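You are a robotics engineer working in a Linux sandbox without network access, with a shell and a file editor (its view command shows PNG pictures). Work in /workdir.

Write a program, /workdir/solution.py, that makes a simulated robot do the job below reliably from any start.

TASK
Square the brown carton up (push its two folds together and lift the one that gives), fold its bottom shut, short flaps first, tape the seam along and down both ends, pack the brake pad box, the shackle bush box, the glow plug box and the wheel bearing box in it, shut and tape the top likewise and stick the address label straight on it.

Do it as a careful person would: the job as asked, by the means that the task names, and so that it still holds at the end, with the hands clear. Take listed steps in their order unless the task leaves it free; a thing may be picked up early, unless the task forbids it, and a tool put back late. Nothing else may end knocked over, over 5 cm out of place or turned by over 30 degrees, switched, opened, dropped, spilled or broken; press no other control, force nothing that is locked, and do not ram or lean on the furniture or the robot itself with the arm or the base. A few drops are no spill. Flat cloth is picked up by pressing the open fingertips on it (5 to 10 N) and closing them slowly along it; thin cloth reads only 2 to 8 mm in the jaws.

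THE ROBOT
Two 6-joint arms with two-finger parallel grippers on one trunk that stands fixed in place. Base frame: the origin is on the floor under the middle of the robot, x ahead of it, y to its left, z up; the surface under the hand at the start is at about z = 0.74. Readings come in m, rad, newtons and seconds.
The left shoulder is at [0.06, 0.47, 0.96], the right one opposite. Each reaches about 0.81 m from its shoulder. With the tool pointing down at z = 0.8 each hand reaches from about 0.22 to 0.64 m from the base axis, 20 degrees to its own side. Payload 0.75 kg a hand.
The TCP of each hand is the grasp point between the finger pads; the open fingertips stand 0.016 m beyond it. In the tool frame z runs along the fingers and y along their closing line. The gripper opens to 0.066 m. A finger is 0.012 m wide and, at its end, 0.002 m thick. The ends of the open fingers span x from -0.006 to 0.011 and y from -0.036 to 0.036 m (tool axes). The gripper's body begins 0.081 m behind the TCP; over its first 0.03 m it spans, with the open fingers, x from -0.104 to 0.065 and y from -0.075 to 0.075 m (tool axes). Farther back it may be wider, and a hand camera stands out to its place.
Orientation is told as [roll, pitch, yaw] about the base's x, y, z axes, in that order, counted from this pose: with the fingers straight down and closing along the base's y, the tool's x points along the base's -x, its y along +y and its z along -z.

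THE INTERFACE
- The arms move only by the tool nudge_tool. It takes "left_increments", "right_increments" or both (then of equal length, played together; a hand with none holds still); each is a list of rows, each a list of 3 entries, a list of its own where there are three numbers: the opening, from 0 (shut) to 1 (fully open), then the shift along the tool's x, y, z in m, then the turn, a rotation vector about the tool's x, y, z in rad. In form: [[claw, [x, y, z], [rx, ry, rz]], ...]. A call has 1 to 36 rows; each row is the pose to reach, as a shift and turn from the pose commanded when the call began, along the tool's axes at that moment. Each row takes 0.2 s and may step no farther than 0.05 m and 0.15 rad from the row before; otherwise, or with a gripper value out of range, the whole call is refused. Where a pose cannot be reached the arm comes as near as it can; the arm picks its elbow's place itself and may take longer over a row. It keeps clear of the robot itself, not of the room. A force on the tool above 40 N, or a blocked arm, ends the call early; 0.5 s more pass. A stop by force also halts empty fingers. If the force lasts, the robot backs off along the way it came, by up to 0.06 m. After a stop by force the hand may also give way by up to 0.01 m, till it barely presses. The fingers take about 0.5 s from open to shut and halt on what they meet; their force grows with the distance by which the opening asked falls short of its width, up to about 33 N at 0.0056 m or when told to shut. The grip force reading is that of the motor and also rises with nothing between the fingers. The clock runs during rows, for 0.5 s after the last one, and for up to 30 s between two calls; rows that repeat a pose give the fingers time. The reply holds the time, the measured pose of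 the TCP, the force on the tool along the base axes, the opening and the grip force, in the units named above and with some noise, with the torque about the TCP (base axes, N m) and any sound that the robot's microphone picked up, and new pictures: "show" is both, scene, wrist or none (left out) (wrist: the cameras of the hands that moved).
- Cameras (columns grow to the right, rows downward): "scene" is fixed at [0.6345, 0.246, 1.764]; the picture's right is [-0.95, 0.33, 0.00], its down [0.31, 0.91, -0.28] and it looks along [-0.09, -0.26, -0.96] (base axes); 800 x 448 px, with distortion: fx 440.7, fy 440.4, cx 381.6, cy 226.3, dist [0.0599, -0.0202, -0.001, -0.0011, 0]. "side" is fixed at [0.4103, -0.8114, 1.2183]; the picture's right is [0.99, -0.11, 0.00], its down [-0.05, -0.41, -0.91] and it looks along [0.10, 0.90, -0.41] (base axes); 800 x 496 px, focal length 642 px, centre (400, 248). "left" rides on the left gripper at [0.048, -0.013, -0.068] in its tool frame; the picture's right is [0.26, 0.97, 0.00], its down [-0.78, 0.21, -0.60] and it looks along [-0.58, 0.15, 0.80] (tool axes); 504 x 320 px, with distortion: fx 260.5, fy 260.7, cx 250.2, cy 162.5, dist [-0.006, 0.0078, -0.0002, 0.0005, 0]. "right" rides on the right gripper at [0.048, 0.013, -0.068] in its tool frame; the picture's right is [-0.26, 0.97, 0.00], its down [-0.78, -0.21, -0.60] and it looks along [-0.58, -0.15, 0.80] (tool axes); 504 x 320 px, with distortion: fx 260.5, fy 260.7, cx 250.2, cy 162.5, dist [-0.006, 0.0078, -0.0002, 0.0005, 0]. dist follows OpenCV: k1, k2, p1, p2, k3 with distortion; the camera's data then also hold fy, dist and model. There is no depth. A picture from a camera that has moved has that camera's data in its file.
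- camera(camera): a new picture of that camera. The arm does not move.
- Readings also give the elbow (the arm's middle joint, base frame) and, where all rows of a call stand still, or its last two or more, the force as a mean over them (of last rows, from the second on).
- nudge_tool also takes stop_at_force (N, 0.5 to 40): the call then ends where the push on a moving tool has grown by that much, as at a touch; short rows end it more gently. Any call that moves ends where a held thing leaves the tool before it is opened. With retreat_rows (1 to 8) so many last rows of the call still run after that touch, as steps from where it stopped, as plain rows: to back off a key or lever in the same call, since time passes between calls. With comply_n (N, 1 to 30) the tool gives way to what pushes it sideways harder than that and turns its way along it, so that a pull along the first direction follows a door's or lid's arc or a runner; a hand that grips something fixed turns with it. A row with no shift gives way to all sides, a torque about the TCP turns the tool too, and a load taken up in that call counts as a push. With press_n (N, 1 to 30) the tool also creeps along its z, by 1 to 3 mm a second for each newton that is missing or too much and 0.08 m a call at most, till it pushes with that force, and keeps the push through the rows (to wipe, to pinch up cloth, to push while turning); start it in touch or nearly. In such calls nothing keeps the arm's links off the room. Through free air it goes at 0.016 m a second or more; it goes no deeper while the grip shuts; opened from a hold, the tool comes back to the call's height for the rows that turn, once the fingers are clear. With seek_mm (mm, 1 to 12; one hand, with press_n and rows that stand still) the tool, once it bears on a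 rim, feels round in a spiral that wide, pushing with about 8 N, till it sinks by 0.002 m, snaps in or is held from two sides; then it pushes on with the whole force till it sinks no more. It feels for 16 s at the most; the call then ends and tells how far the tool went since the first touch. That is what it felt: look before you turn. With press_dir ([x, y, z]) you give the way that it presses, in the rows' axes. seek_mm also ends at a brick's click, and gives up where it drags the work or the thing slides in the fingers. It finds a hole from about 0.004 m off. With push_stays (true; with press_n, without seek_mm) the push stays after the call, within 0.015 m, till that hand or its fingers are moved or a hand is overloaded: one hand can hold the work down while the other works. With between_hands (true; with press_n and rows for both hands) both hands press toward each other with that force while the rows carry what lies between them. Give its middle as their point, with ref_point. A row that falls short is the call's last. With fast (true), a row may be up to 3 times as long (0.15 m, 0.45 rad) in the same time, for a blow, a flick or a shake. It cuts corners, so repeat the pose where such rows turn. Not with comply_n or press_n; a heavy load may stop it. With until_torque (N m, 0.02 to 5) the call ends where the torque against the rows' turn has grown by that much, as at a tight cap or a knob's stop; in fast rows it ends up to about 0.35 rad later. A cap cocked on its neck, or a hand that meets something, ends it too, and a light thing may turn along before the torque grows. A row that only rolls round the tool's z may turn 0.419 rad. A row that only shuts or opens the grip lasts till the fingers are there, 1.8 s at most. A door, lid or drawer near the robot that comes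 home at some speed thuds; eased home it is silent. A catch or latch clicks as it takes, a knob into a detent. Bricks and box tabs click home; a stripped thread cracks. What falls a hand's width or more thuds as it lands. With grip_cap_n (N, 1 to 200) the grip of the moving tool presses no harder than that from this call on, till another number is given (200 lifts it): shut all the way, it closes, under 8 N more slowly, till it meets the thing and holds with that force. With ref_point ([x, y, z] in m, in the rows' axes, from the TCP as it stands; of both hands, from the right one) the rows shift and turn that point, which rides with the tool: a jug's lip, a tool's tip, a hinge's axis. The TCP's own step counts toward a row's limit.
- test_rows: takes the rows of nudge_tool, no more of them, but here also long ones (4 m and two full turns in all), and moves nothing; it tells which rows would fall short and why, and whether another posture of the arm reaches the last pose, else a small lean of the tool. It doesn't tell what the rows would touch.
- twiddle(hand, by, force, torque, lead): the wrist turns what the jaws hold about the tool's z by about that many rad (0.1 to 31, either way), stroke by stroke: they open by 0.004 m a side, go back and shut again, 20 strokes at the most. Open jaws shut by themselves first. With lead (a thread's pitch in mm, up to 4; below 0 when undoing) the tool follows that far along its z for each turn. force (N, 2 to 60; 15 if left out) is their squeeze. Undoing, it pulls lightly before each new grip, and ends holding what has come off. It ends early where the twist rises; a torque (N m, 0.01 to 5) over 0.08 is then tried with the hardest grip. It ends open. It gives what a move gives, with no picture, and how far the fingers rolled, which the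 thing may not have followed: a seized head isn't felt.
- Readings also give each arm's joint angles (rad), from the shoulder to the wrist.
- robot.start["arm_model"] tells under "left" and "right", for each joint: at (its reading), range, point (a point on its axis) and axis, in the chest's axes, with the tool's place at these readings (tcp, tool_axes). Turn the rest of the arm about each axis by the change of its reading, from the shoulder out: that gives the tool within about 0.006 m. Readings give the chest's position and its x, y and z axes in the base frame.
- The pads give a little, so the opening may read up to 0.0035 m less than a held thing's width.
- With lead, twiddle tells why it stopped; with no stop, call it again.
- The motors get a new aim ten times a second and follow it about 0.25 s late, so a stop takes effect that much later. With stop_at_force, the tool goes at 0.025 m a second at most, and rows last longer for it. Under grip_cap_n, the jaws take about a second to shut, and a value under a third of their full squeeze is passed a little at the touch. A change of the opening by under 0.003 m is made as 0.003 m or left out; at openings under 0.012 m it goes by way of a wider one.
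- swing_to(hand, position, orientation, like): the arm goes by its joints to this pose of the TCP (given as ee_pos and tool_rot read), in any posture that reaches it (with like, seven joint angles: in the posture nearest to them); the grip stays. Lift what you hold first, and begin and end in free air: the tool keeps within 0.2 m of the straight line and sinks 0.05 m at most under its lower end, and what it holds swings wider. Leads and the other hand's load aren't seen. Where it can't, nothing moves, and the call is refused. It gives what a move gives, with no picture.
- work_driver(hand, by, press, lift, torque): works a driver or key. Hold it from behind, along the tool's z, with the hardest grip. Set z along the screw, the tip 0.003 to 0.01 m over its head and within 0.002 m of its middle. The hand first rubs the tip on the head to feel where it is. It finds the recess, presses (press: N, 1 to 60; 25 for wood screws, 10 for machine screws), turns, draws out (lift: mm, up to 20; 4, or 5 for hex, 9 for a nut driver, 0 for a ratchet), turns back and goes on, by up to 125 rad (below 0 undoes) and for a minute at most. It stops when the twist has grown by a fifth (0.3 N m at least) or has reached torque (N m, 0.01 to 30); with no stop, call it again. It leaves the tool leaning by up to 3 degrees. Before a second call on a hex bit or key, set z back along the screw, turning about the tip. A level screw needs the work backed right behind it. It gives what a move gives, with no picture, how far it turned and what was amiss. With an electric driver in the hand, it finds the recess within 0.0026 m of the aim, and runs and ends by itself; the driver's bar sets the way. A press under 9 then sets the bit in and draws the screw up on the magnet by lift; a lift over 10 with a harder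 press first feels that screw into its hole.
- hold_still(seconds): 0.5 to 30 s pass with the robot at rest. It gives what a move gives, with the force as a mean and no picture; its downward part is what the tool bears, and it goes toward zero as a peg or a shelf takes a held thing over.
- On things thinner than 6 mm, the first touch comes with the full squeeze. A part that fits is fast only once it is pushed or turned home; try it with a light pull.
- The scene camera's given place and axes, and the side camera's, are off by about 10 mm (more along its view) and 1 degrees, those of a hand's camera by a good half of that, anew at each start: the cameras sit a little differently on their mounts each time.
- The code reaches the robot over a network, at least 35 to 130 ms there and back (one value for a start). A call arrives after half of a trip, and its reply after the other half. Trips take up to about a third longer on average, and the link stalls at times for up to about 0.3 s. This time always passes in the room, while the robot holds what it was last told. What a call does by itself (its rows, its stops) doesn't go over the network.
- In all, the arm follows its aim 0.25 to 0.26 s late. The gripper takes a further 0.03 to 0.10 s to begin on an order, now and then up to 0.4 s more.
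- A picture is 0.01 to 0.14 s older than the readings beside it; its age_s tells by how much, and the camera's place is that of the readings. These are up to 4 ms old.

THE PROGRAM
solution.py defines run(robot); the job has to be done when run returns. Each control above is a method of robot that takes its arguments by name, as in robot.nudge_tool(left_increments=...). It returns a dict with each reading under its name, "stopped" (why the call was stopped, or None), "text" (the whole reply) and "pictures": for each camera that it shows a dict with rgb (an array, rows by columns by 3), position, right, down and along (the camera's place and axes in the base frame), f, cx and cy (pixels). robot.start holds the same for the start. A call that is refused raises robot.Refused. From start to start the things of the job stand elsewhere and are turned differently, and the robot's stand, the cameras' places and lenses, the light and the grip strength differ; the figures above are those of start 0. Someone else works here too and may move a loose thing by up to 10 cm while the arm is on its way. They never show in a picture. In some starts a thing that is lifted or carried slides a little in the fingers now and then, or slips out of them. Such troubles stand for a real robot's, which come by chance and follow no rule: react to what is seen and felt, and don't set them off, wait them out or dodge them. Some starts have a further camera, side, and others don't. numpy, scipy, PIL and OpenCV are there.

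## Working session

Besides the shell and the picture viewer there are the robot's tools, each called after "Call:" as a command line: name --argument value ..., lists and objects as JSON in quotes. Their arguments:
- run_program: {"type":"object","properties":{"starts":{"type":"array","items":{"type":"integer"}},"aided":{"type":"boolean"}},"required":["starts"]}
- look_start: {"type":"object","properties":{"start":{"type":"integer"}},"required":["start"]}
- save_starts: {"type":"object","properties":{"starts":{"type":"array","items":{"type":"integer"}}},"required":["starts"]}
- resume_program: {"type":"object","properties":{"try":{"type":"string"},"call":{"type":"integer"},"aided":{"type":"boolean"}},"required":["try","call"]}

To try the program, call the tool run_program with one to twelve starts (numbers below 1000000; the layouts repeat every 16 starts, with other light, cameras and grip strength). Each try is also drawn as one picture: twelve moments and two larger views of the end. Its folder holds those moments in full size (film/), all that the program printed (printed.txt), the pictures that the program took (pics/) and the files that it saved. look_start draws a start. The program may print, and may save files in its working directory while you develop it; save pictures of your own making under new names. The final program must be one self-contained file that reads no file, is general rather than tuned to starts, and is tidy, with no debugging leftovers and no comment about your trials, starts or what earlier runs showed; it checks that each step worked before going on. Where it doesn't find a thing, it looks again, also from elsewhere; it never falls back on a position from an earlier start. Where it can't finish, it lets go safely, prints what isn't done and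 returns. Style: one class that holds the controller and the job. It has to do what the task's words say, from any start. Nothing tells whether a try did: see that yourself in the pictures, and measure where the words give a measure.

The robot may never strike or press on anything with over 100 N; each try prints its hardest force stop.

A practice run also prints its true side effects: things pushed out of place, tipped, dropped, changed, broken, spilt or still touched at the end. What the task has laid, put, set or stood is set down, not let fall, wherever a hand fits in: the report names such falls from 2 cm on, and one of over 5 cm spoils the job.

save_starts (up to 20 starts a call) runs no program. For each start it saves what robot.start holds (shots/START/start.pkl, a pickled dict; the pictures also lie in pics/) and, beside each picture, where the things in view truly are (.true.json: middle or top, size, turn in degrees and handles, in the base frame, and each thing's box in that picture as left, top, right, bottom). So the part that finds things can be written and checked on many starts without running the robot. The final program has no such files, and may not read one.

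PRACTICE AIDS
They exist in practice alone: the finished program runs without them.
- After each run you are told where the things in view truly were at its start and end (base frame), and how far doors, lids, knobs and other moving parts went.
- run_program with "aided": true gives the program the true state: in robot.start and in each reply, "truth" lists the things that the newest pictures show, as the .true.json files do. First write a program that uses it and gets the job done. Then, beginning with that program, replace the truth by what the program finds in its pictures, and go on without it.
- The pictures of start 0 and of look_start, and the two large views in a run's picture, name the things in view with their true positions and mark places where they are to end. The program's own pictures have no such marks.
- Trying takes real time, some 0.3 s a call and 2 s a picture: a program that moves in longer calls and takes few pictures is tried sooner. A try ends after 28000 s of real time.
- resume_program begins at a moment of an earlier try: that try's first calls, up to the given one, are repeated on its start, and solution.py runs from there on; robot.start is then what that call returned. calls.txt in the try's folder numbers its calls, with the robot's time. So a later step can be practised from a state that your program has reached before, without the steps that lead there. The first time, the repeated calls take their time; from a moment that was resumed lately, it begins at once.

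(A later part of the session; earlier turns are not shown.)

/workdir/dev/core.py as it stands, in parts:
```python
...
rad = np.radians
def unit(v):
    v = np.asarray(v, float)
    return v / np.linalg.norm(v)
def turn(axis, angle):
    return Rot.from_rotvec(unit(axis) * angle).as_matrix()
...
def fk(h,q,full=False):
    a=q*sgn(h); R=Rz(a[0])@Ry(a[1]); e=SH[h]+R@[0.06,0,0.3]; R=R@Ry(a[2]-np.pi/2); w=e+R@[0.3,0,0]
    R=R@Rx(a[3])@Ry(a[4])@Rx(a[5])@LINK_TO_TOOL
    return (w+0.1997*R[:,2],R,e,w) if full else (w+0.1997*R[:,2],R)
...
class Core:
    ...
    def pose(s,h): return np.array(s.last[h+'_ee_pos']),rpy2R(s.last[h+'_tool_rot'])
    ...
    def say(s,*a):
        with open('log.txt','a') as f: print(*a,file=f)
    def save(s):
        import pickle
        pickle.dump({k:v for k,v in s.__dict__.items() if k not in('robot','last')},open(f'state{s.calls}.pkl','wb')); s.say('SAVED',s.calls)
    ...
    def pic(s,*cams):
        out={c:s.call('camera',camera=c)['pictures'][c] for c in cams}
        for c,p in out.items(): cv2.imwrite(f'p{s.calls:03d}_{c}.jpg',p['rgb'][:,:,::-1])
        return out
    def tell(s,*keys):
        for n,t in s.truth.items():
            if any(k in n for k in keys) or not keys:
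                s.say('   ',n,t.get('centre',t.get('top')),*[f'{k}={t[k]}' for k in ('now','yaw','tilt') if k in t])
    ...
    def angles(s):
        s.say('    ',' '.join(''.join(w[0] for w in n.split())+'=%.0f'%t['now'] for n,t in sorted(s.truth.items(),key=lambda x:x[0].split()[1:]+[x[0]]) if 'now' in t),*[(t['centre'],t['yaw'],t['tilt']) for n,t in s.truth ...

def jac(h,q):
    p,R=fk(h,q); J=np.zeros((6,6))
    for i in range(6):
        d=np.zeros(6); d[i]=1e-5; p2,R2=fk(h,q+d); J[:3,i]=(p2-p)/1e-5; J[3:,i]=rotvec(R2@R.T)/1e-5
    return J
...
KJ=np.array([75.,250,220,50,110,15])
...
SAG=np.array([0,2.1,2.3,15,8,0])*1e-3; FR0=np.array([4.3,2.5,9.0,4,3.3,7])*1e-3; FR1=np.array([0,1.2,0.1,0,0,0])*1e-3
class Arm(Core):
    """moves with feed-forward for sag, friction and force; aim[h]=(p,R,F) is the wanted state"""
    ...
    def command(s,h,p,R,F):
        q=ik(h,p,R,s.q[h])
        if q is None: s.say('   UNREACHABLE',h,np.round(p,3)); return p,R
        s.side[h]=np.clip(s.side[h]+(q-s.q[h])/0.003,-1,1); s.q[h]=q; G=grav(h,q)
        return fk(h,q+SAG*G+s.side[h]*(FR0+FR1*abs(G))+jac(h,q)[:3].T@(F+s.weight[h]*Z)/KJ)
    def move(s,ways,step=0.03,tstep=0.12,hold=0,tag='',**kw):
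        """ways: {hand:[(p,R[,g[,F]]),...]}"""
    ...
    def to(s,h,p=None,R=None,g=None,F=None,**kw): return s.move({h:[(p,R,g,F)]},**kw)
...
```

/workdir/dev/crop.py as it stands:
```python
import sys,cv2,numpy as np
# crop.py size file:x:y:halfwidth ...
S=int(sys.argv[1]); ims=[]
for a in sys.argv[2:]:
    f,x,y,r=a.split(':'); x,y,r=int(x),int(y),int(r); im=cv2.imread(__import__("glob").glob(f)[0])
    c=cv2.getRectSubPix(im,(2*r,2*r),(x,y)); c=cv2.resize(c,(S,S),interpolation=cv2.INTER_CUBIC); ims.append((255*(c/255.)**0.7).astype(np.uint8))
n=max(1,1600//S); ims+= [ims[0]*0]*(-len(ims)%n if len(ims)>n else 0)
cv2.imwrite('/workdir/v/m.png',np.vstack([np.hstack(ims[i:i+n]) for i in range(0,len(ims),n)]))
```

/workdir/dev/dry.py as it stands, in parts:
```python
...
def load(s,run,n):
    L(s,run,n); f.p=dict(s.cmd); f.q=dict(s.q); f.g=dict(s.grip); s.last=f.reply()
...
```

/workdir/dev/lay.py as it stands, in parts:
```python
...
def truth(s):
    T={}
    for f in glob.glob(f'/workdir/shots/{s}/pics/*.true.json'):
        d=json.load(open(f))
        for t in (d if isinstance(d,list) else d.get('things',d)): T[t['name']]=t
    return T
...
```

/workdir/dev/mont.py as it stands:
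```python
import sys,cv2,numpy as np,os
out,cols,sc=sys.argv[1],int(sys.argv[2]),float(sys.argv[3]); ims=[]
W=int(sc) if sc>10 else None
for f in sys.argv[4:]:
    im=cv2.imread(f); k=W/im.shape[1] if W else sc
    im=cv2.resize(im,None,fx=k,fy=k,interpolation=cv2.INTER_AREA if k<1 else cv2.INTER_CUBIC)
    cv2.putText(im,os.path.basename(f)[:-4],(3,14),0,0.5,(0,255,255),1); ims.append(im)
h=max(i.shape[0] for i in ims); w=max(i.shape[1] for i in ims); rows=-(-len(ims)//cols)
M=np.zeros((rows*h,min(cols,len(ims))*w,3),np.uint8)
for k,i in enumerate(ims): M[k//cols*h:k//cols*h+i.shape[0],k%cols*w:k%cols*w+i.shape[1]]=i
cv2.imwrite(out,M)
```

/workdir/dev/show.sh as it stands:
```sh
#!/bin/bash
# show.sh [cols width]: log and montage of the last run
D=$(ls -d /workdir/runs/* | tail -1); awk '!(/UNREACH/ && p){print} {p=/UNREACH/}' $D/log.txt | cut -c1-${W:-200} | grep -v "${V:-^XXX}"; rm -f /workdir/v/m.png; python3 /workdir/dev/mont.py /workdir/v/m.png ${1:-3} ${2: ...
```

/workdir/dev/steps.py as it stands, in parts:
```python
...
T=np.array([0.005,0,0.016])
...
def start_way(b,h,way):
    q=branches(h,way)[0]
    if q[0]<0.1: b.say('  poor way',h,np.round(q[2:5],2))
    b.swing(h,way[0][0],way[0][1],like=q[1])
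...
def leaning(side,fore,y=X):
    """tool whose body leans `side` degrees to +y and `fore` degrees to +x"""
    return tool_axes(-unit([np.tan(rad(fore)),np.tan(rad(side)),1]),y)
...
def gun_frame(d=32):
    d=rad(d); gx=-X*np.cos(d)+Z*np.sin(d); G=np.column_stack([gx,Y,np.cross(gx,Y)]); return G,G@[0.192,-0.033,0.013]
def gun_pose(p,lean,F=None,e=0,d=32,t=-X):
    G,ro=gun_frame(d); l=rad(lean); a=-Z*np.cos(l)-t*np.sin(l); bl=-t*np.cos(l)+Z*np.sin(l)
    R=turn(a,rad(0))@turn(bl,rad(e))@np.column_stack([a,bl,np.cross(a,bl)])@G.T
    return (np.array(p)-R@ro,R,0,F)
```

```bash
cd /workdir; bash dev/show.sh 3 530
```

```text
105 t149  l:[0.412,-0.011,1.038] e[2,0,-1] F[1,0,-3] o0.066
106 t151  r:[0.406,-0.359,0.979] e[-1,1,-1] F[0,0,2] o0.050
107 t153 swing q[1.21,0.81,0.72,-0.64,1.08,0.96] l:[0.389,-0.109,0.996] e[-1,-1,-1] F[-4,10,-2] o0.066
108 t155  l:[0.389,-0.111,0.936] e[-1,-2,4] F[1,-5,18] o0.066
     bbf=90 fbf=87 lbf=98 rbf=93 ftf=-1 ltf=-0 bw=93 lw=87 rw=87 ([0.402, -0.185, 0.866], -2.0, 90)
111 t157 swing q[0.18,0.19,2.04,-0.0,0.91,0.17] r:[0.406,-0.409,0.859] e[-1,0,-1] F[1,0,2] o0.050
     bbf=90 fbf=87 lbf=98 rbf=93 bw=93 lw=87 rw=87 ([0.402, -0.185, 0.866], -2.0, 90)
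    red tape gun [0.46, -0.386, 0.769] yaw=0.0 tilt=0
SAVED 112
113 t159  r:[0.405,-0.41,0.761] e[-2,-1,-1] F[1,0,2] o0.050
114 t161  r:[0.404,-0.409,0.761] e[-3,0,-1] F[-2,-1,4] o0.023
     bbf=90 fbf=87 lbf=98 rbf=93 bw=93 lw=87 ([0.402, -0.185, 0.866], -2.0, 90)
    red tape gun [0.459, -0.392, 0.769] yaw=2.0 tilt=0
116 t164  r:[0.407,-0.408,0.898] e[0,1,-2] F[0,0,-8] o0.022
     bbf=90 fbf=87 lbf=98 rbf=93 ftf=-1 bw=93 lw=87 rw=87 ([0.402, -0.185, 0.866], -2.0, 90)
    red tape gun [0.46, -0.392, 0.867] yaw=-2.0 tilt=37
SAVED 117
118 t172  r:[0.576,-0.098,1.055] e[-2,2,0] F[-12,-5,-6] o0.022
     bbf=90 fbf=87 lbf=98 rbf=93 ftf=-1 bw=93 lw=87 rw=87 ([0.402, -0.185, 0.866], -2.0, 90)
    red tape gun [0.6, -0.103, 1.006] yaw=88.0 tilt=99
SAVED 121
```

View /workdir/v/m.png

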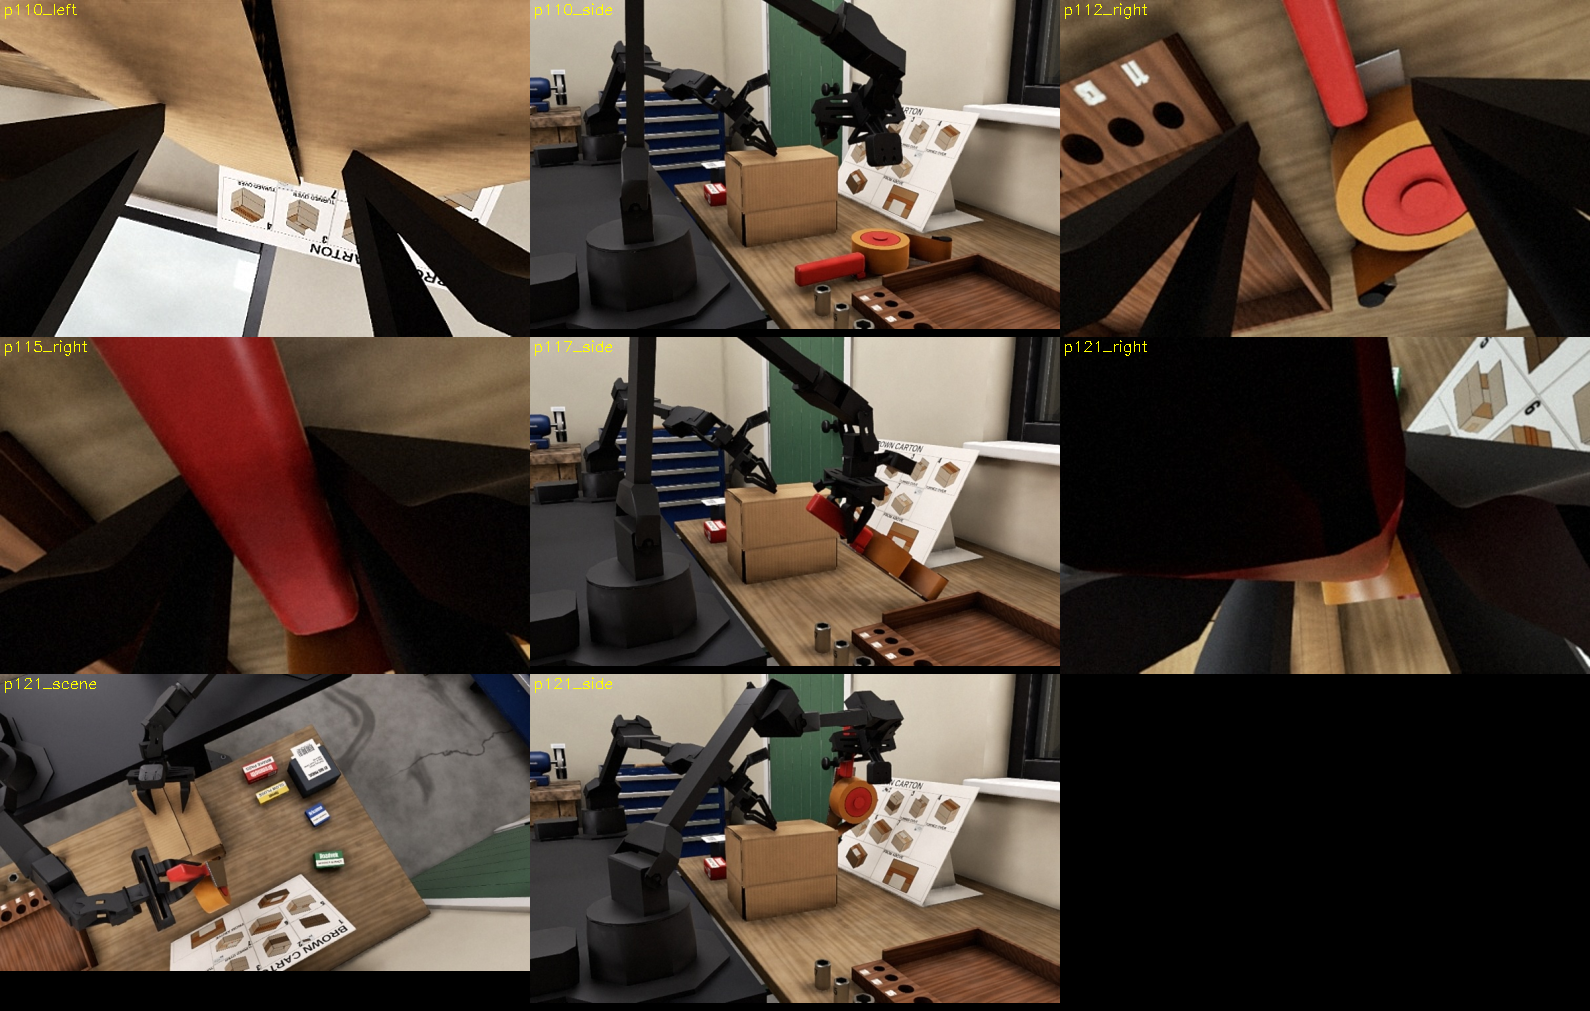

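```bash
cd /workdir; cat > solution.py <<'E'
import sys; sys.path.insert(0,'/workdir/dev')
from steps import *
def run(robot):
    b=Arm(robot); b.load('070',121)
    def look(*c): b.pic(*(c or ('side',))); b.angles(); b.tell('gun','tape')
    P=lambda x,z,l,F=0*Z:gun_pose([x,-0.110-(x-0.41)*0.035,z],l,F,d=41)
    def do(*w,step=0.008,**k): b.move({'right':list(w)},step=step,tstep=0.06,hold=1,**k)
    do(P(0.55,0.862,3)); look('side')
    do(P(0.534,0.862,3,-4*X)); look('scene')
    do(P(0.534,0.89,4,-4*X),P(0.534,0.918,10,-4*X)); look('scene','side')
    do(P(0.531,0.927,15,-3*X-3*Z),P(0.522,0.93,20,-6*Z),P(0.48,0.93,25,-8*Z)); look('scene','side','left'); b.save()
E
python3 dev/dry.py
```

```text
dry ok 9
```

Call:
resume_program --try "070_start12" --call 121 --aided true

```text
start 12: the program ran to its end; ended at 183 s after 11 calls; force stops 0; side effects: tape gun is still touched; carton back bottom is still touched; carton front bottom is still touched; picture: runs/071_start12/film.png
truly, at the start (base frame, m): brown carton middle [0.455, -0.025, 0.742], turned -90.0 degrees; brake pad box middle [0.33, 0.177, 0.759], turned -94.0 degrees; brown carton inside top [0.41, -0.025, 0.818], turned -90.0 degrees; shackle bush box middle [0.678, 0.224, 0.76], turned 68.0 degrees; glow plug box middle [0.415, 0.177, 0.752], turned -91.0 degrees; wheel bearing box middle [0.542, 0.268, 0.751], turned 94.0 degrees; address label middle [0.39, 0.317, 0.815], turned -90.0 degrees; brown carton front bottom flap middle [0.366, -0.025, 0.742], turned to 0.0 degrees (shut 90.0, open 0.0); brown carton left bottom flap middle [0.37, 0.01, 0.748], turned to 0.0 degrees (shut 90.0, open 0.0); brown carton back bottom flap middle [0.366, -0.175, 0.751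], turned to 0.0 degrees (shut 90.0, open 0.0); brown carton left wall middle [0.455, 0.01, 0.748], turned to 2.0 degrees (shut 90.0, open 0.0); brown carton back wall middle [0.455, -0.175, 0.751], turned to 178.0 degrees (shut 90.0, open 0.0); brown carton right bottom flap middle [0.37, -0.21, 0.744], turned to -0.0 degrees (shut 90.0, open 0.0); brown carton right wall middle [0.455, -0.21, 0.744], turned to 2.0 degrees (shut 90.0, open 0.0); brown carton left top flap middle [0.54, 0.01, 0.748], turned to 0.0 degrees (shut 90.0, open 0.0); brown carton front top flap middle [0.544, -0.025, 0.742], turned to 0.0 degrees (shut 90.0, open 0.0)
truly, at the end (base frame, m): brown carton middle [0.402, -0.185, 0.866], turned -2.0 degrees; brake pad box middle [0.33, 0.177, 0.759], turned -94.0 degrees; brown carton inside top [0.404, -0.108, 0.911], turned -2.0 degrees; shackle bush box middle [0.678, 0.224, 0.76], turned 68.0 degrees; glow plug box middle [0.415, 0.177, 0.752], turned -91.0 degrees; wheel bearing box middle [0.542, 0.268, 0.751], turned 94.0 degrees; address label middle [0.39, 0.317, 0.815], turned -90.0 degrees; brown carton front bottom flap middle [0.403, -0.147, 0.919], turned to 87.5 degrees (shut 90.0, open 0.0); brown carton back bottom flap middle [0.412, -0.07, 0.917], turned to 90.4 degrees (shut 90.0, open 0.0); brown carton left bottom flap middle [0.334, -0.107, 0.908], turned to 97.6 degrees (shut 90.0, open 0.0); red tape gun middle [0.491, -0.127, 1.073], turned -6.0 degrees; brown carton right bottom flap middle [0.481, -0.109, 0.911], turned to 93.2 degrees (shut 90.0, open 0.0); brown carton back wall middle [0.413, -0.032, 0.866], turned to 92.6 degrees (shut 90.0, open 0.0); brown carton left wall middle [0.296, -0.105, 0.866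], turned to 87.4 degrees (shut 90.0, open 0.0); brown carton right wall middle [0.519, -0.112, 0.866], turned to 87.4 degrees (shut 90.0, open 0.0); brown carton front top flap middle [0.402, -0.186, 0.778], turned to -0.7 degrees (shut 90.0, open 0.0)
truly, parts that move: brown carton front bottom flap turns from 90 (shut) to 0 (open) degrees: 0 at the start, 0 to 87.5 on the way, 87.5 at the end; brown carton left bottom flap turns from 90 (shut) to 0 (open) degrees: 0 at the start, 0 to 97.6 on the way, 97.6 at the end; brown carton back bottom flap turns from 90 (shut) to 0 (open) degrees: 0 at the start, 0 to 90.4 on the way, 90.4 at the end; brown carton left wall turns from 90 (shut) to 0 (open) degrees: 2 at the start, 2 to 87.4 on the way, 87.4 at the end; brown carton back wall turns from 90 (shut) to 0 (open) degrees: 178 at the start, 92.6 to 178 on the way, 92.6 at the end; brown carton right bottom flap turns from 90 (shut) to 0 (open) degrees: -0 at the start, -0 to 93.2 on the way, 93.2 at the end; brown carton right wall turns from 90 (shut) to 0 (open) degrees: 2 at the start, 2 to 87.4 on the way, 87.4 at the end; brown carton left top flap turns from 90 (shut) to 0 (open) degrees: 0 at the start, 0 to 0 on the way, -0 at the end
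```

```bash
cd /workdir; bash dev/show.sh 3 530
```

```text
122 t174  r:[0.572,-0.102,1.056] e[-1,0,1] F[-12,-6,-8] o0.022
     bbf=90 fbf=87 lbf=98 rbf=93 ftf=-1 bw=93 lw=87 rw=87 ([0.402, -0.185, 0.866], -2.0, 90)
    red tape gun [0.594, -0.116, 1.006] yaw=-56.0 tilt=90
124 t175  r:[0.556,-0.098,1.053] e[-1,3,-2] F[18,6,-1] o0.022
     bbf=90 fbf=87 lbf=98 rbf=93 ftf=-1 bw=93 lw=87 rw=87 ([0.402, -0.185, 0.866], -2.0, 90)
    red tape gun [0.58, -0.111, 1.004] yaw=-16.0 tilt=90
126 t178  r:[0.531,-0.099,1.111] e[-2,2,-1] F[15,6,0] o0.022
     bbf=90 fbf=87 lbf=98 rbf=93 ftf=-1 bw=93 lw=87 rw=87 ([0.402, -0.185, 0.866], -2.0, 90)
    red tape gun [0.562, -0.112, 1.064] yaw=-4.0 tilt=90
129 t182  r:[0.44,-0.11,1.11] e[11,-10,-8] F[10,2,2] o0.024
     bbf=90 fbf=88 lbf=98 rbf=93 ftf=-1 bw=93 lw=87 rw=87 ([0.402, -0.185, 0.866], -2.0, 90)
    red tape gun [0.491, -0.127, 1.073] yaw=-6.0 tilt=89
SAVED 132
```

View /workdir/v/m.png

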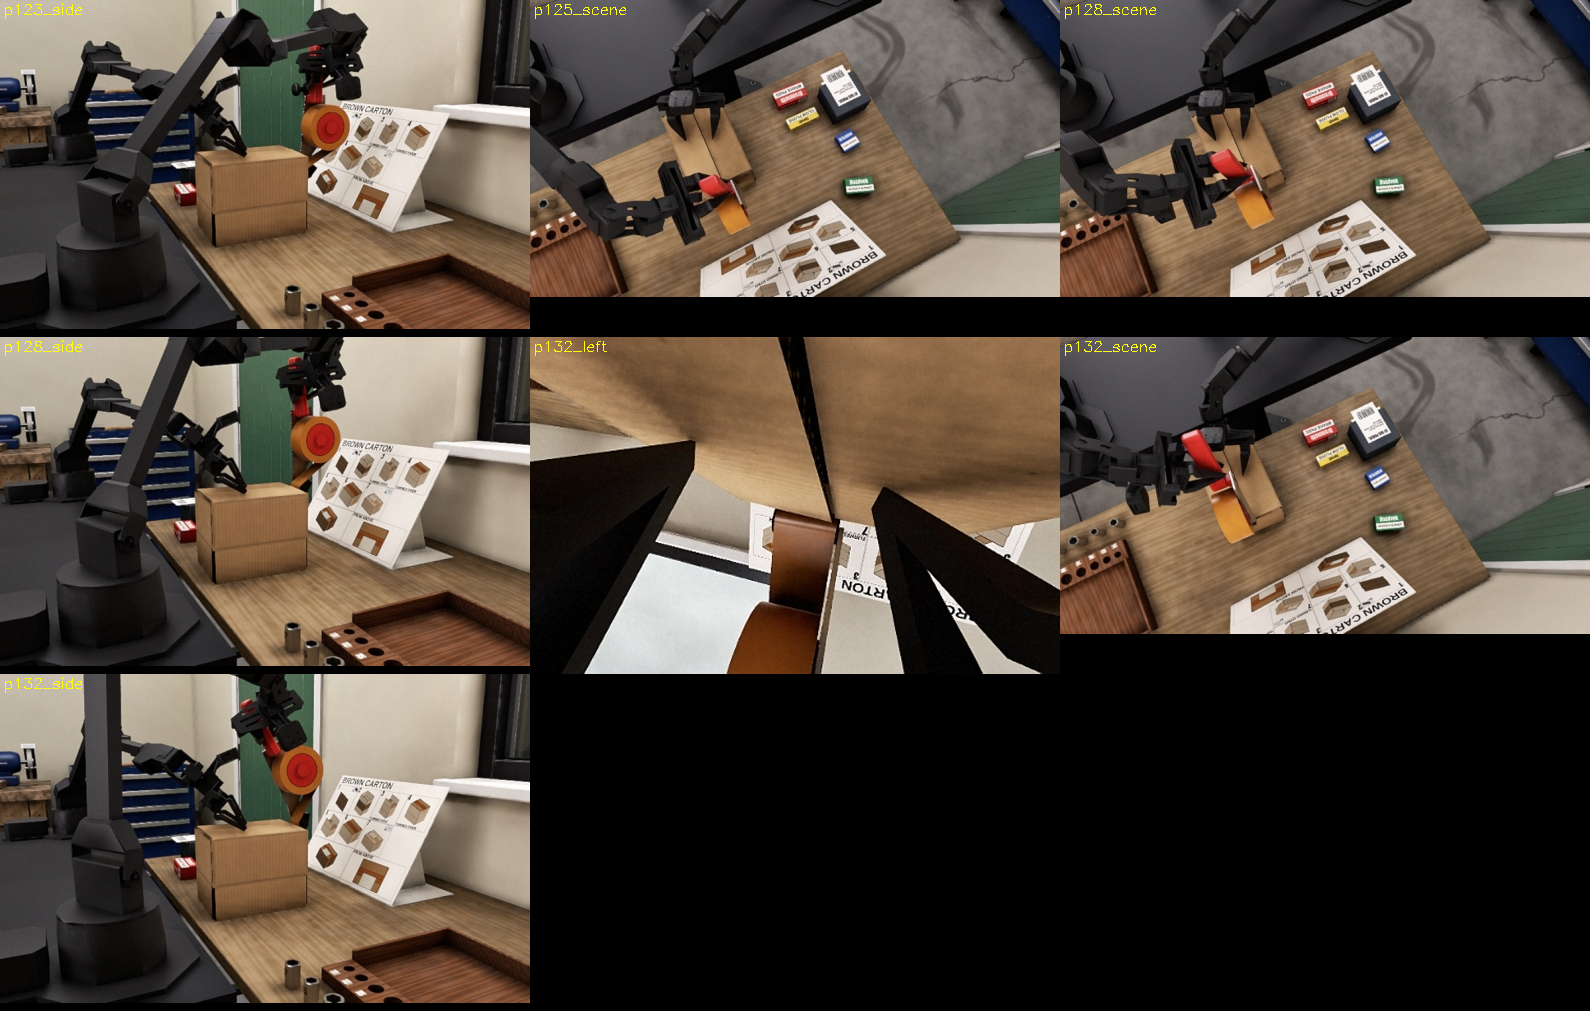

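```bash
cd /workdir; python3 - <<'E'
import pickle
for r,n in (('070',112),('070',117),('070',121),('071',132)):
    import glob
    s=pickle.load(open(glob.glob(f'runs/{r}*/state{n}.pkl')[0],'rb')); print(s['truth'].get('red tape gun'), [k for k in s['truth']])
E
cat runs/071*/calls.txt | tail -12 | cut -c1-200; python3 dev/crop.py 520 'runs/071*/p123_side.jpg:470:220:90' 'runs/071*/p128_side.jpg:470:180:90' 'runs/071*/p132_side.jpg:450:180:90'
```

```text
{'name': 'red tape gun', 'centre': [0.46, -0.386, 0.769], 'size': [0.307, 0.125, 0.058], 'yaw': 0.0, 'tilt': 0, 'foot_top_z': [0.74, 0.798], 'handles': [[0.367, -0.404, 0.769]]} ['brown carton', 'brake pad box', 'inside', 'shackle bush box', 'glow plug box', 'wheel bearing box', 'address label', 'front bottom flap', 'back bottom flap', 'left bottom flap', 'right bottom flap', 'back wall', 'left wall', 'red tape gun', 'right wall', 'seventeen millimetre socket']
{'name': 'red tape gun', 'centre': [0.46, -0.392, 0.867], 'size': [0.307, 0.125, 0.058], 'yaw': -2.0, 'tilt': 37, 'foot_top_z': [0.748, 0.986], 'handles': [[0.384, -0.407, 0.923]]} ['brown carton', 'brake pad box', 'inside', 'shackle bush box', 'glow plug box', 'wheel bearing box', 'address label', 'front bottom flap', 'back bottom flap', 'left bottom flap', 'red tape gun', 'right bottom flap', 'back wall', 'left wall', 'right wall', 'front top flap']
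{'name': 'red tape gun', 'centre': [0.6, -0.103, 1.006], 'size': [0.307, 0.125, 0.058], 'yaw': 88.0, 'tilt': 99, 'foot_top_z': [0.85, 1.162], 'handles': [[0.582, -0.116, 1.098]]} ['brown carton', 'brake pad box', 'inside', 'shackle bush box', 'glow plug box', 'wheel bearing box', 'address label', 'front bottom flap', 'back bottom flap', 'left bottom flap', 'red tape gun', 'right bottom flap', 'back wall', 'left wall', 'right wall', 'front top flap']
{'name': 'red tape gun', 'centre': [0.491, -0.127, 1.073], 'size': [0.307, 0.125, 0.058], 'yaw': -6.0, 'tilt': 89, 'foot_top_z': [0.909, 1.237], 'handles': [[0.428, -0.121, 1.144]]} ['brown carton', 'brake pad box', 'inside', 'shackle bush box', 'glow plug box', 'wheel bearing box', 'address label', 'front bottom flap', 'back bottom flap', 'left bottom flap', 'red tape gun', 'right bottom flap', 'back wall', 'left wall', 'right wall', 'front top flap']
121 172.4 s camera
122 173.8 s nudge_tool
123 173.9 s camera
124 175.4 s nudge_tool
125 175.5 s camera
126 178.1 s nudge_tool
127 178.3 s camera
128 178.4 s camera
129 182.2 s nudge_tool
130 182.3 s camera
131 182.5 s camera
132 182.6 s camera
```

View /workdir/v/m.png

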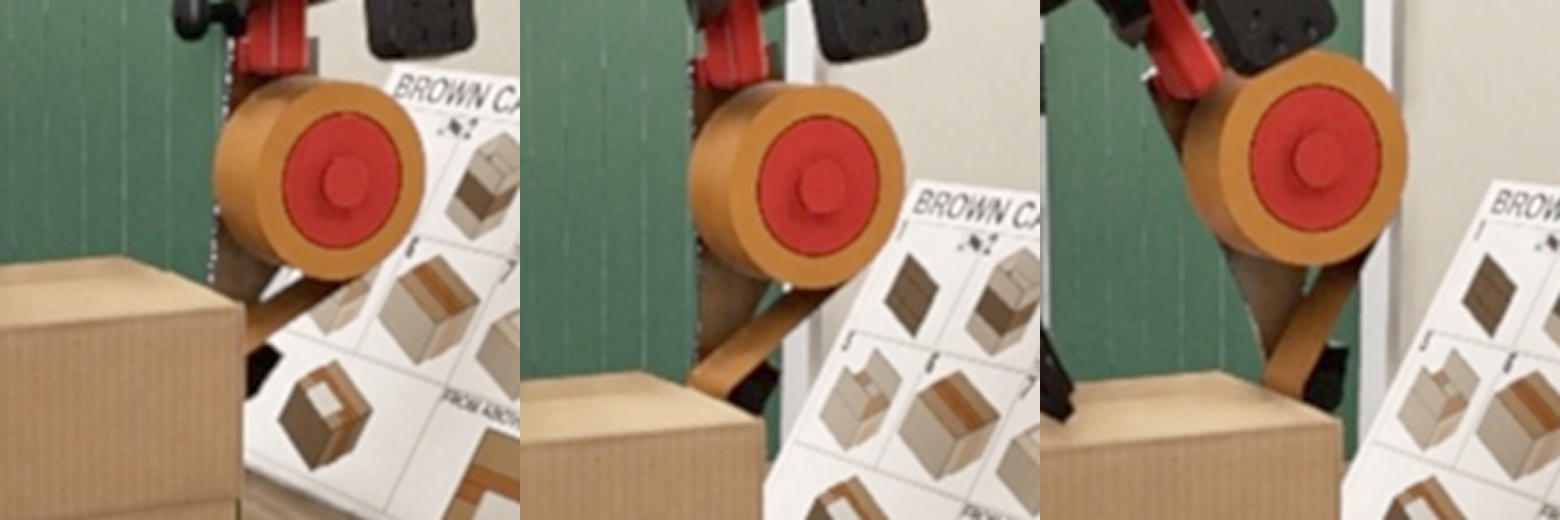

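```bash
cd /workdir; python3 - <<'E'
s=open('dev/core.py').read()
s=s.replace("        return fk(h,q+SAG*G+s.side[h]*(FR0+FR1*abs(G))+jac(h,q)[:3].T@(F+s.weight[h]*Z)/KJ)",
"""        J=jac(h,q); arm=getattr(s,'arm',{}).get(h,(0*Z,0*Z)); M=np.cross(R@arm[0],F)+np.cross(R@arm[1],s.weight[h]*Z)
        return fk(h,q+SAG*G+s.side[h]*(FR0+FR1*abs(G))+(J[:3].T@(F+s.weight[h]*Z)+J[3:].T@M)/KJ)""")
open('dev/core.py','w').write(s)
E
cat >> dev/steps.py <<'E'
def gun_true(b):
    t=b.truth.get('red tape gun')
    if not t: return
    c=np.array(t['centre']); hp=np.array(t['handles'][0]); d=unit(c-hp); p,R=b.pose('right'); best=None
    for a in np.arange(-60,60,0.25):
        gy=unit(R[:,1]-d*(R[:,1]@d)); gz=turn(d,rad(a))@np.cross(d,gy); e=abs(np.degrees(np.arccos(gz[2]))-t['tilt'])+0.15*abs(a)
        if best is None or e<best[0]: best=(e,gz)
    gz=best[1]; gx=turn(gz,-np.arctan2(0.018,0.093))@d; gy=np.cross(gz,gx); ro=hp+0.235*gx-0.033*gy
    b.say('    roller',np.round(ro,3),'gz',np.round(gz,2),'lean %.0f'%np.degrees(np.arctan2(gx[0],-gx[2])),'in tool',np.round(R.T@(ro-p),3),'gx',np.round(R.T@gx,2)); return ro
E
cat > solution.py <<'E'
import sys; sys.path.insert(0,'/workdir/dev')
from steps import *
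def run(robot):
    b=Arm(robot); b.load('070',121)
    def look(*c): b.pic(*(c or ('side',))); b.angles(); gun_true(b); b.tell('tape ')
    G,ro=gun_frame(41); b.arm={'right':(ro,G@[0.055,0.018,0.013])}
    P=lambda x,z,l,F=0*Z:gun_pose([x,-0.102-(x-0.41)*0.035,z],l,F,d=41)
    def do(*w,step=0.008,**k): b.move({'right':list(w)},step=step,tstep=0.06,hold=1,**k)
    do(P(0.55,0.862,3)); look('side')
    do(P(0.534,0.862,3,-4*X)); look('side')
    do(P(0.534,0.89,4,-4*X),P(0.534,0.918,10,-3*X)); look('side')
    do(P(0.534,0.932,15,-1*X),P(0.527,0.94,18,0*Z),P(0.515,0.938,20,-2*Z),P(0.50,0.932,25,-6*Z),P(0.47,0.932,25,-7*Z)); look('scene','left','side'); b.save()
E
python3 dev/dry.py
```

```text
dry ok 9
```

Call:
resume_program --try "070_start12" --call 121 --aided true

```text
start 12: the program ran to its end; ended at 183 s after 10 calls; force stops 0; side effects: tape gun is still touched; carton back bottom is still touched; picture: runs/072_start12/film.png
truly, at the start (base frame, m): brown carton middle [0.455, -0.025, 0.742], turned -90.0 degrees; brake pad box middle [0.33, 0.177, 0.759], turned -94.0 degrees; brown carton inside top [0.41, -0.025, 0.818], turned -90.0 degrees; shackle bush box middle [0.678, 0.224, 0.76], turned 68.0 degrees; glow plug box middle [0.415, 0.177, 0.752], turned -91.0 degrees; wheel bearing box middle [0.542, 0.268, 0.751], turned 94.0 degrees; address label middle [0.39, 0.317, 0.815], turned -90.0 degrees; brown carton front bottom flap middle [0.366, -0.025, 0.742], turned to 0.0 degrees (shut 90.0, open 0.0); brown carton left bottom flap middle [0.37, 0.01, 0.748], turned to 0.0 degrees (shut 90.0, open 0.0); brown carton back bottom flap middle [0.366, -0.175, 0.751], turned to 0.0 degrees (shut 90.0, open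 0.0); brown carton left wall middle [0.455, 0.01, 0.748], turned to 2.0 degrees (shut 90.0, open 0.0); brown carton back wall middle [0.455, -0.175, 0.751], turned to 178.0 degrees (shut 90.0, open 0.0); brown carton right bottom flap middle [0.37, -0.21, 0.744], turned to -0.0 degrees (shut 90.0, open 0.0); brown carton right wall middle [0.455, -0.21, 0.744], turned to 2.0 degrees (shut 90.0, open 0.0); brown carton left top flap middle [0.54, 0.01, 0.748], turned to 0.0 degrees (shut 90.0, open 0.0); brown carton front top flap middle [0.544, -0.025, 0.742], turned to 0.0 degrees (shut 90.0, open 0.0)
truly, at the end (base frame, m): brown carton middle [0.402, -0.185, 0.866], turned -2.0 degrees; brake pad box middle [0.33, 0.177, 0.759], turned -94.0 degrees; brown carton inside top [0.404, -0.109, 0.911], turned -2.0 degrees; shackle bush box middle [0.678, 0.224, 0.76], turned 68.0 degrees; glow plug box middle [0.415, 0.177, 0.752], turned -91.0 degrees; wheel bearing box middle [0.542, 0.268, 0.751], turned 94.0 degrees; address label middle [0.39, 0.317, 0.815], turned -90.0 degrees; brown carton front bottom flap middle [0.403, -0.147, 0.918], turned to 89.1 degrees (shut 90.0, open 0.0); brown carton back bottom flap middle [0.412, -0.07, 0.917], turned to 90.4 degrees (shut 90.0, open 0.0); brown carton left bottom flap middle [0.334, -0.108, 0.908], turned to 97.6 degrees (shut 90.0, open 0.0); red tape gun middle [0.47, -0.11, 1.079], turned -8.0 degrees; brown carton right bottom flap middle [0.481, -0.11, 0.911], turned to 93.2 degrees (shut 90.0, open 0.0); brown carton back wall middle [0.414, -0.032, 0.866], turned to 92.6 degrees (shut 90.0, open 0.0); brown carton left wall middle [0.296, -0.105, 0.866], turned to 87.4 degrees (shut 90.0, open 0.0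); brown carton right wall middle [0.52, -0.113, 0.866], turned to 87.4 degrees (shut 90.0, open 0.0); brown carton front top flap middle [0.402, -0.186, 0.778], turned to -0.4 degrees (shut 90.0, open 0.0)
truly, parts that move: brown carton front bottom flap turns from 90 (shut) to 0 (open) degrees: 0 at the start, 0 to 89.1 on the way, 89.1 at the end; brown carton left bottom flap turns from 90 (shut) to 0 (open) degrees: 0 at the start, 0 to 97.6 on the way, 97.6 at the end; brown carton back bottom flap turns from 90 (shut) to 0 (open) degrees: 0 at the start, 0 to 90.4 on the way, 90.4 at the end; brown carton left wall turns from 90 (shut) to 0 (open) degrees: 2 at the start, 2 to 87.4 on the way, 87.4 at the end; brown carton back wall turns from 90 (shut) to 0 (open) degrees: 178 at the start, 92.6 to 178 on the way, 92.6 at the end; brown carton right bottom flap turns from 90 (shut) to 0 (open) degrees: -0 at the start, -0 to 93.2 on the way, 93.2 at the end; brown carton right wall turns from 90 (shut) to 0 (open) degrees: 2 at the start, 2 to 87.4 on the way, 87.4 at the end; brown carton left top flap turns from 90 (shut) to 0 (open) degrees: 0 at the start, 0 to 0 on the way, 0 at the end
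```

```bash
cd /workdir; V='bbf\|red tape' bash dev/show.sh 3 530
```

```text
122 t174  r:[0.572,-0.094,1.056] e[-1,0,0] F[-12,-6,-6] o0.022
    roller [ 0.543 -0.111  0.864] gz [ 0.03 -1.    0.02] lean 0 in tool [-0.155 -0.039  0.112] gx [-0.76 -0.05  0.64]
124 t175  r:[0.558,-0.093,1.053] e[2,1,-3] F[18,5,-2] o0.022
    roller [ 0.532 -0.102  0.861] gz [-0.1  -0.99  0.  ] lean 1 in tool [-0.15  -0.034  0.118] gx [-0.76 -0.03  0.65]
126 t178  r:[0.534,-0.094,1.108] e[1,0,-5] F[15,5,-1] o0.022 heard: rip
    roller [ 0.533 -0.106  0.913] gz [-0.03 -1.    0.  ] lean 8 in tool [-0.153 -0.031  0.117] gx [-0.76 -0.01  0.65]
128 t183  r:[0.419,-0.092,1.117] e[1,-1,-3] F[5,2,3] o0.023 heard: rip, rip
    roller [ 0.492 -0.121  0.931] gz [-0.03 -1.    0.07] lean 29 in tool [-0.168 -0.013  0.11 ] gx [-0.8   0.06  0.6 ]
SAVED 131
```

View /workdir/v/m.png

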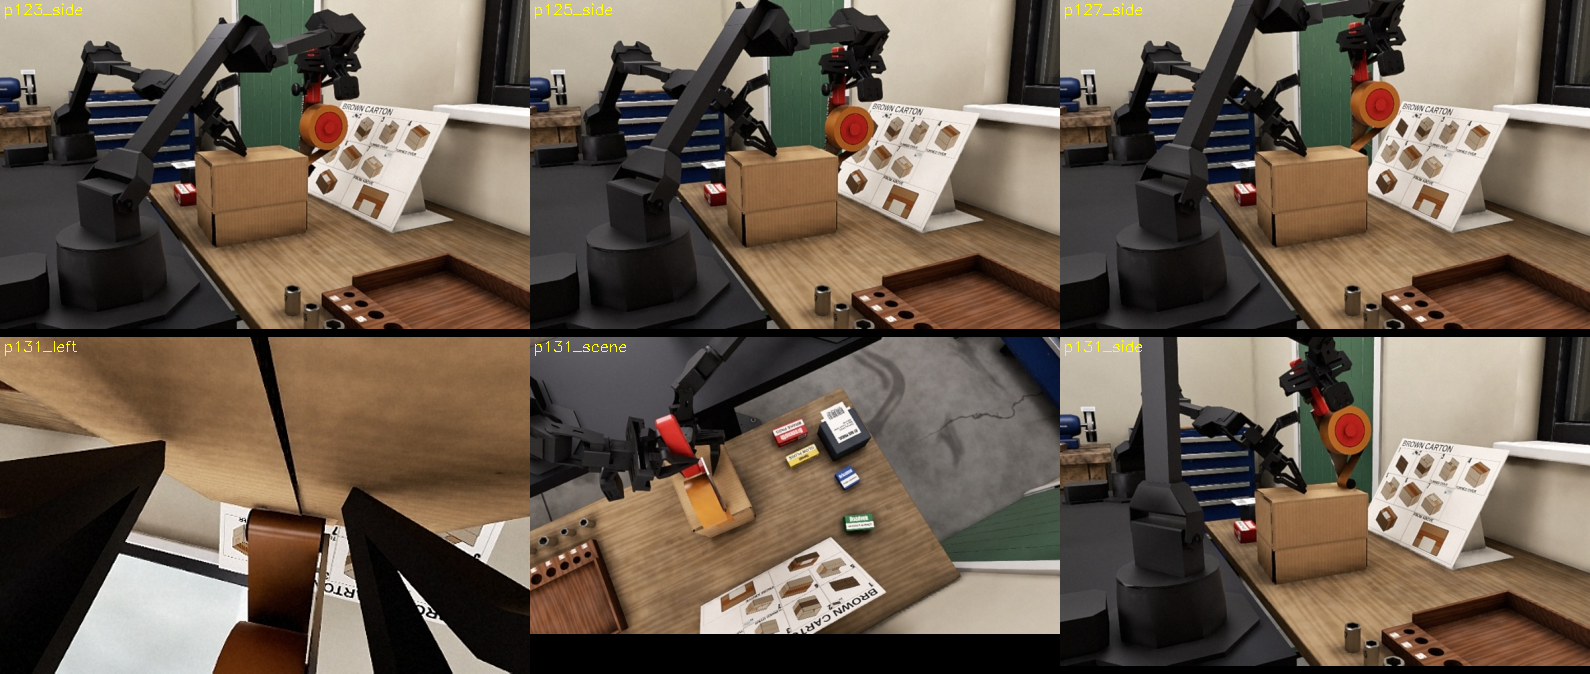

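```bash
cd /workdir; cat > solution.py <<'E'
import sys; sys.path.insert(0,'/workdir/dev')
from steps import *
def run(robot):
    b=Arm(robot); b.load('072',131)
    def look(*c): b.pic(*(c or ('side',))); b.angles(); gun_true(b); b.tell('tape ')
    P=lambda x,z,l,F=0*Z,dy=0.012:gun_pose([x,-0.102+dy-(x-0.41)*0.035,z],l,F,d=41)
    def do(*w,step=0.008,**k): b.move({'right':list(w)},step=step,tstep=0.06,hold=1,**k)
    do(P(0.485,0.932,25,-8*Z))
    b.to('left',b.aim['left'][0]+[-0.02,0.01,0.03],g=0); b.to('left',b.aim['left'][0]+[0,0.09,0.0],g=0)
    R=leaning(52,0,X); t=np.array([0.41,-0.047,0.918])-R@[0.0095,0,0.016]
    W=[(t+0.03*Z+0.02*Y,R,0),(t+0.005*Z,R,0),(t,R,0,-12*Z)]; start_way(b,'left',W); b.move({'left':W[1:]},step=0.01); look('scene','side')
    F=-7*Z-4*X
    do(P(0.44,0.932,25,F),P(0.38,0.932,30,F)); look('scene','side')
    do(P(0.30,0.932,45,F)); look('scene','side'); b.save()
    do(P(0.285,0.926,50,-5*Z),P(0.282,0.912,55,4*X-4*Z),P(0.282,0.865,55,4*X-4*Z)); look('scene','side'); b.save()
E
python3 dev/dry.py
```

```text
  LIMIT/JUMP row right [ 0.207 -0.073  1.097] [ 1.31 -0.33  2.12 -0.59  0.36  3.05]
  LIMIT/JUMP row right [ 0.199 -0.072  1.095] [ 1.34 -0.33  2.14 -0.69  0.37 -3.14]
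  LIMIT/JUMP row right [ 0.192 -0.072  1.094] [ 1.38 -0.34  2.15 -0.79  0.39 -3.03]
dry ok 18
```

Call:
resume_program --try "072_start12" --call 131 --aided true

```text
start 12: the program ran to its end; ended at 201 s after 16 calls; force stops 0; side effects: tape gun is still touched; carton back bottom is still touched; picture: runs/073_start12/film.png
truly, at the start (base frame, m): brown carton middle [0.455, -0.025, 0.742], turned -90.0 degrees; brake pad box middle [0.33, 0.177, 0.759], turned -94.0 degrees; brown carton inside top [0.41, -0.025, 0.818], turned -90.0 degrees; shackle bush box middle [0.678, 0.224, 0.76], turned 68.0 degrees; glow plug box middle [0.415, 0.177, 0.752], turned -91.0 degrees; wheel bearing box middle [0.542, 0.268, 0.751], turned 94.0 degrees; address label middle [0.39, 0.317, 0.815], turned -90.0 degrees; brown carton front bottom flap middle [0.366, -0.025, 0.742], turned to 0.0 degrees (shut 90.0, open 0.0); brown carton left bottom flap middle [0.37, 0.01, 0.748], turned to 0.0 degrees (shut 90.0, open 0.0); brown carton back bottom flap middle [0.366, -0.175, 0.751], turned to 0.0 degrees (shut 90.0, open 0.0); brown carton left wall middle [0.455, 0.01, 0.748], turned to 2.0 degrees (shut 90.0, open 0.0); brown carton back wall middle [0.455, -0.175, 0.751], turned to 178.0 degrees (shut 90.0, open 0.0); brown carton right bottom flap middle [0.37, -0.21, 0.744], turned to -0.0 degrees (shut 90.0, open 0.0); brown carton right wall middle [0.455, -0.21, 0.744], turned to 2.0 degrees (shut 90.0, open 0.0); brown carton left top flap middle [0.54, 0.01, 0.748], turned to 0.0 degrees (shut 90.0, open 0.0); brown carton front top flap middle [0.544, -0.025, 0.742], turned to 0.0 degrees (shut 90.0, open 0.0)
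truly, at the end (base frame, m): brown carton middle [0.402, -0.186, 0.866], turned -2.0 degrees; brake pad box middle [0.33, 0.177, 0.759], turned -94.0 degrees; brown carton inside top [0.404, -0.109, 0.911], turned -2.0 degrees; shackle bush box middle [0.678, 0.224, 0.76], turned 68.0 degrees; glow plug box middle [0.415, 0.177, 0.752], turned -91.0 degrees; wheel bearing box middle [0.542, 0.268, 0.751], turned 94.0 degrees; address label middle [0.39, 0.317, 0.815], turned -90.0 degrees; brown carton back bottom flap middle [0.412, -0.071, 0.917], turned to 90.4 degrees (shut 90.0, open 0.0); brown carton back wall middle [0.413, -0.033, 0.866], turned to 92.6 degrees (shut 90.0, open 0.0); red tape gun middle [0.261, -0.091, 1.066], turned -10.0 degrees; brown carton right bottom flap middle [0.481, -0.11, 0.911], turned to 93.2 degrees (shut 90.0, open 0.0); brown carton left bottom flap middle [0.334, -0.109, 0.908], turned to 97.5 degrees (shut 90.0, open 0.0); brown carton front bottom flap middle [0.403, -0.148, 0.918], turned to 89.4 degrees (shut 90.0, open 0.0); brown carton right wall middle [0.519, -0.113, 0.866], turned to 87.4 degrees (shut 90.0, open 0.0); brown carton left wall middle [0.296, -0.106, 0.866], turned to 87.4 degrees (shut 90.0, open 0.0); brown carton back top flap middle [0.413, -0.034, 0.778], turned to 1.8 degrees (shut 90.0, open 0.0)
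truly, parts that move: brown carton front bottom flap turns from 90 (shut) to 0 (open) degrees: 0 at the start, 0 to 89.4 on the way, 89.4 at the end; brown carton left bottom flap turns from 90 (shut) to 0 (open) degrees: 0 at the start, 0 to 97.6 on the way, 97.5 at the end; brown carton back bottom flap turns from 90 (shut) to 0 (open) degrees: 0 at the start, 0 to 90.4 on the way, 90.4 at the end; brown carton left wall turns from 90 (shut) to 0 (open) degrees: 2 at the start, 2 to 87.4 on the way, 87.4 at the end; brown carton back wall turns from 90 (shut) to 0 (open) degrees: 178 at the start, 92.6 to 178 on the way, 92.6 at the end; brown carton right bottom flap turns from 90 (shut) to 0 (open) degrees: -0 at the start, -0 to 93.2 on the way, 93.2 at the end; brown carton right wall turns from 90 (shut) to 0 (open) degrees: 2 at the start, 2 to 87.4 on the way, 87.4 at the end; brown carton left top flap turns from 90 (shut) to 0 (open) degrees: 0 at the start, 0 to 0 on the way, -0 at the end
```

```bash
cd /workdir; V='red tape' bash dev/show.sh 4 400
```

```text
132 t185  r:[0.431,-0.078,1.118] e[-3,2,-2] F[-4,-3,1] o0.023
133 t186  l:[0.37,-0.099,0.961] e[0,-1,-1] F[4,-10,0] o0.000
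134 t187  l:[0.371,-0.009,0.962] e[2,-1,-1] F[3,-7,-1] o0.000
135 t190 swing q[0.76,0.52,1.4,0.97,0.77,-1.38] l:[0.409,-0.021,0.965] e[-1,-1,0] F[-4,3,0] o0.000
136 t192  l:[0.41,-0.039,0.933] e[0,1,-2] F[3,-3,14] o0.000
     bbf=90 fbf=89 lbf=98 rbf=93 btf=2 bw=93 lw=87 rw=87 ([0.402, -0.186, 0.866], -2.0, 90)
    roller [ 0.493 -0.119  0.932] gz [-0.03 -0.99  0.14] lean 25 in tool [-0.175 -0.021  0.097] gx [-0.84  0.02  0.55]
139 t196  r:[0.306,-0.073,1.118] e[-6,3,3] F[4,2,7] o0.023 heard: rip, rip, rip
     bbf=90 fbf=89 lbf=98 rbf=93 btf=2 bw=93 lw=87 rw=87 ([0.402, -0.186, 0.866], -2.0, 90)
    roller [ 0.378 -0.108  0.931] gz [-0.04 -0.99  0.1 ] lean 28 in tool [-0.176 -0.023  0.1  ] gx [-0.83  0.01  0.55]
142 t200  r:[0.209,-0.071,1.099] e[21,2,8] F[3,4,6] o0.024 right hand out of reach, approached as far as the arm can: row 13 (row 13: joint 6 at its end (1 is at the sho heard: rip, rip
     bbf=90 fbf=89 lbf=98 rbf=93 btf=2 bw=93 lw=87 rw=87 ([0.402, -0.186, 0.866], -2.0, 90)
    roller [ 0.323 -0.111  0.93 ] gz [-0.05 -0.99  0.12] lean 43 in tool [-0.182 -0.017  0.099] gx [-0.84  0.06  0.54]
SAVED 144
145 t201  r:[0.202,-0.071,1.096] e[59,2,94] F[3,4,0] o0.023 right hand out of reach, approached as far as the arm can: row 2 (row 2: joint 6 at its end (1 is at the shoul
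     bbf=90 fbf=89 lbf=98 rbf=93 btf=2 bw=93 lw=87 rw=87 ([0.402, -0.186, 0.866], -2.0, 90)
    roller [ 0.322 -0.11   0.93 ] gz [-0.04 -0.99  0.12] lean 44 in tool [-0.182 -0.022  0.1  ] gx [-0.84  0.04  0.54]
SAVED 147
```

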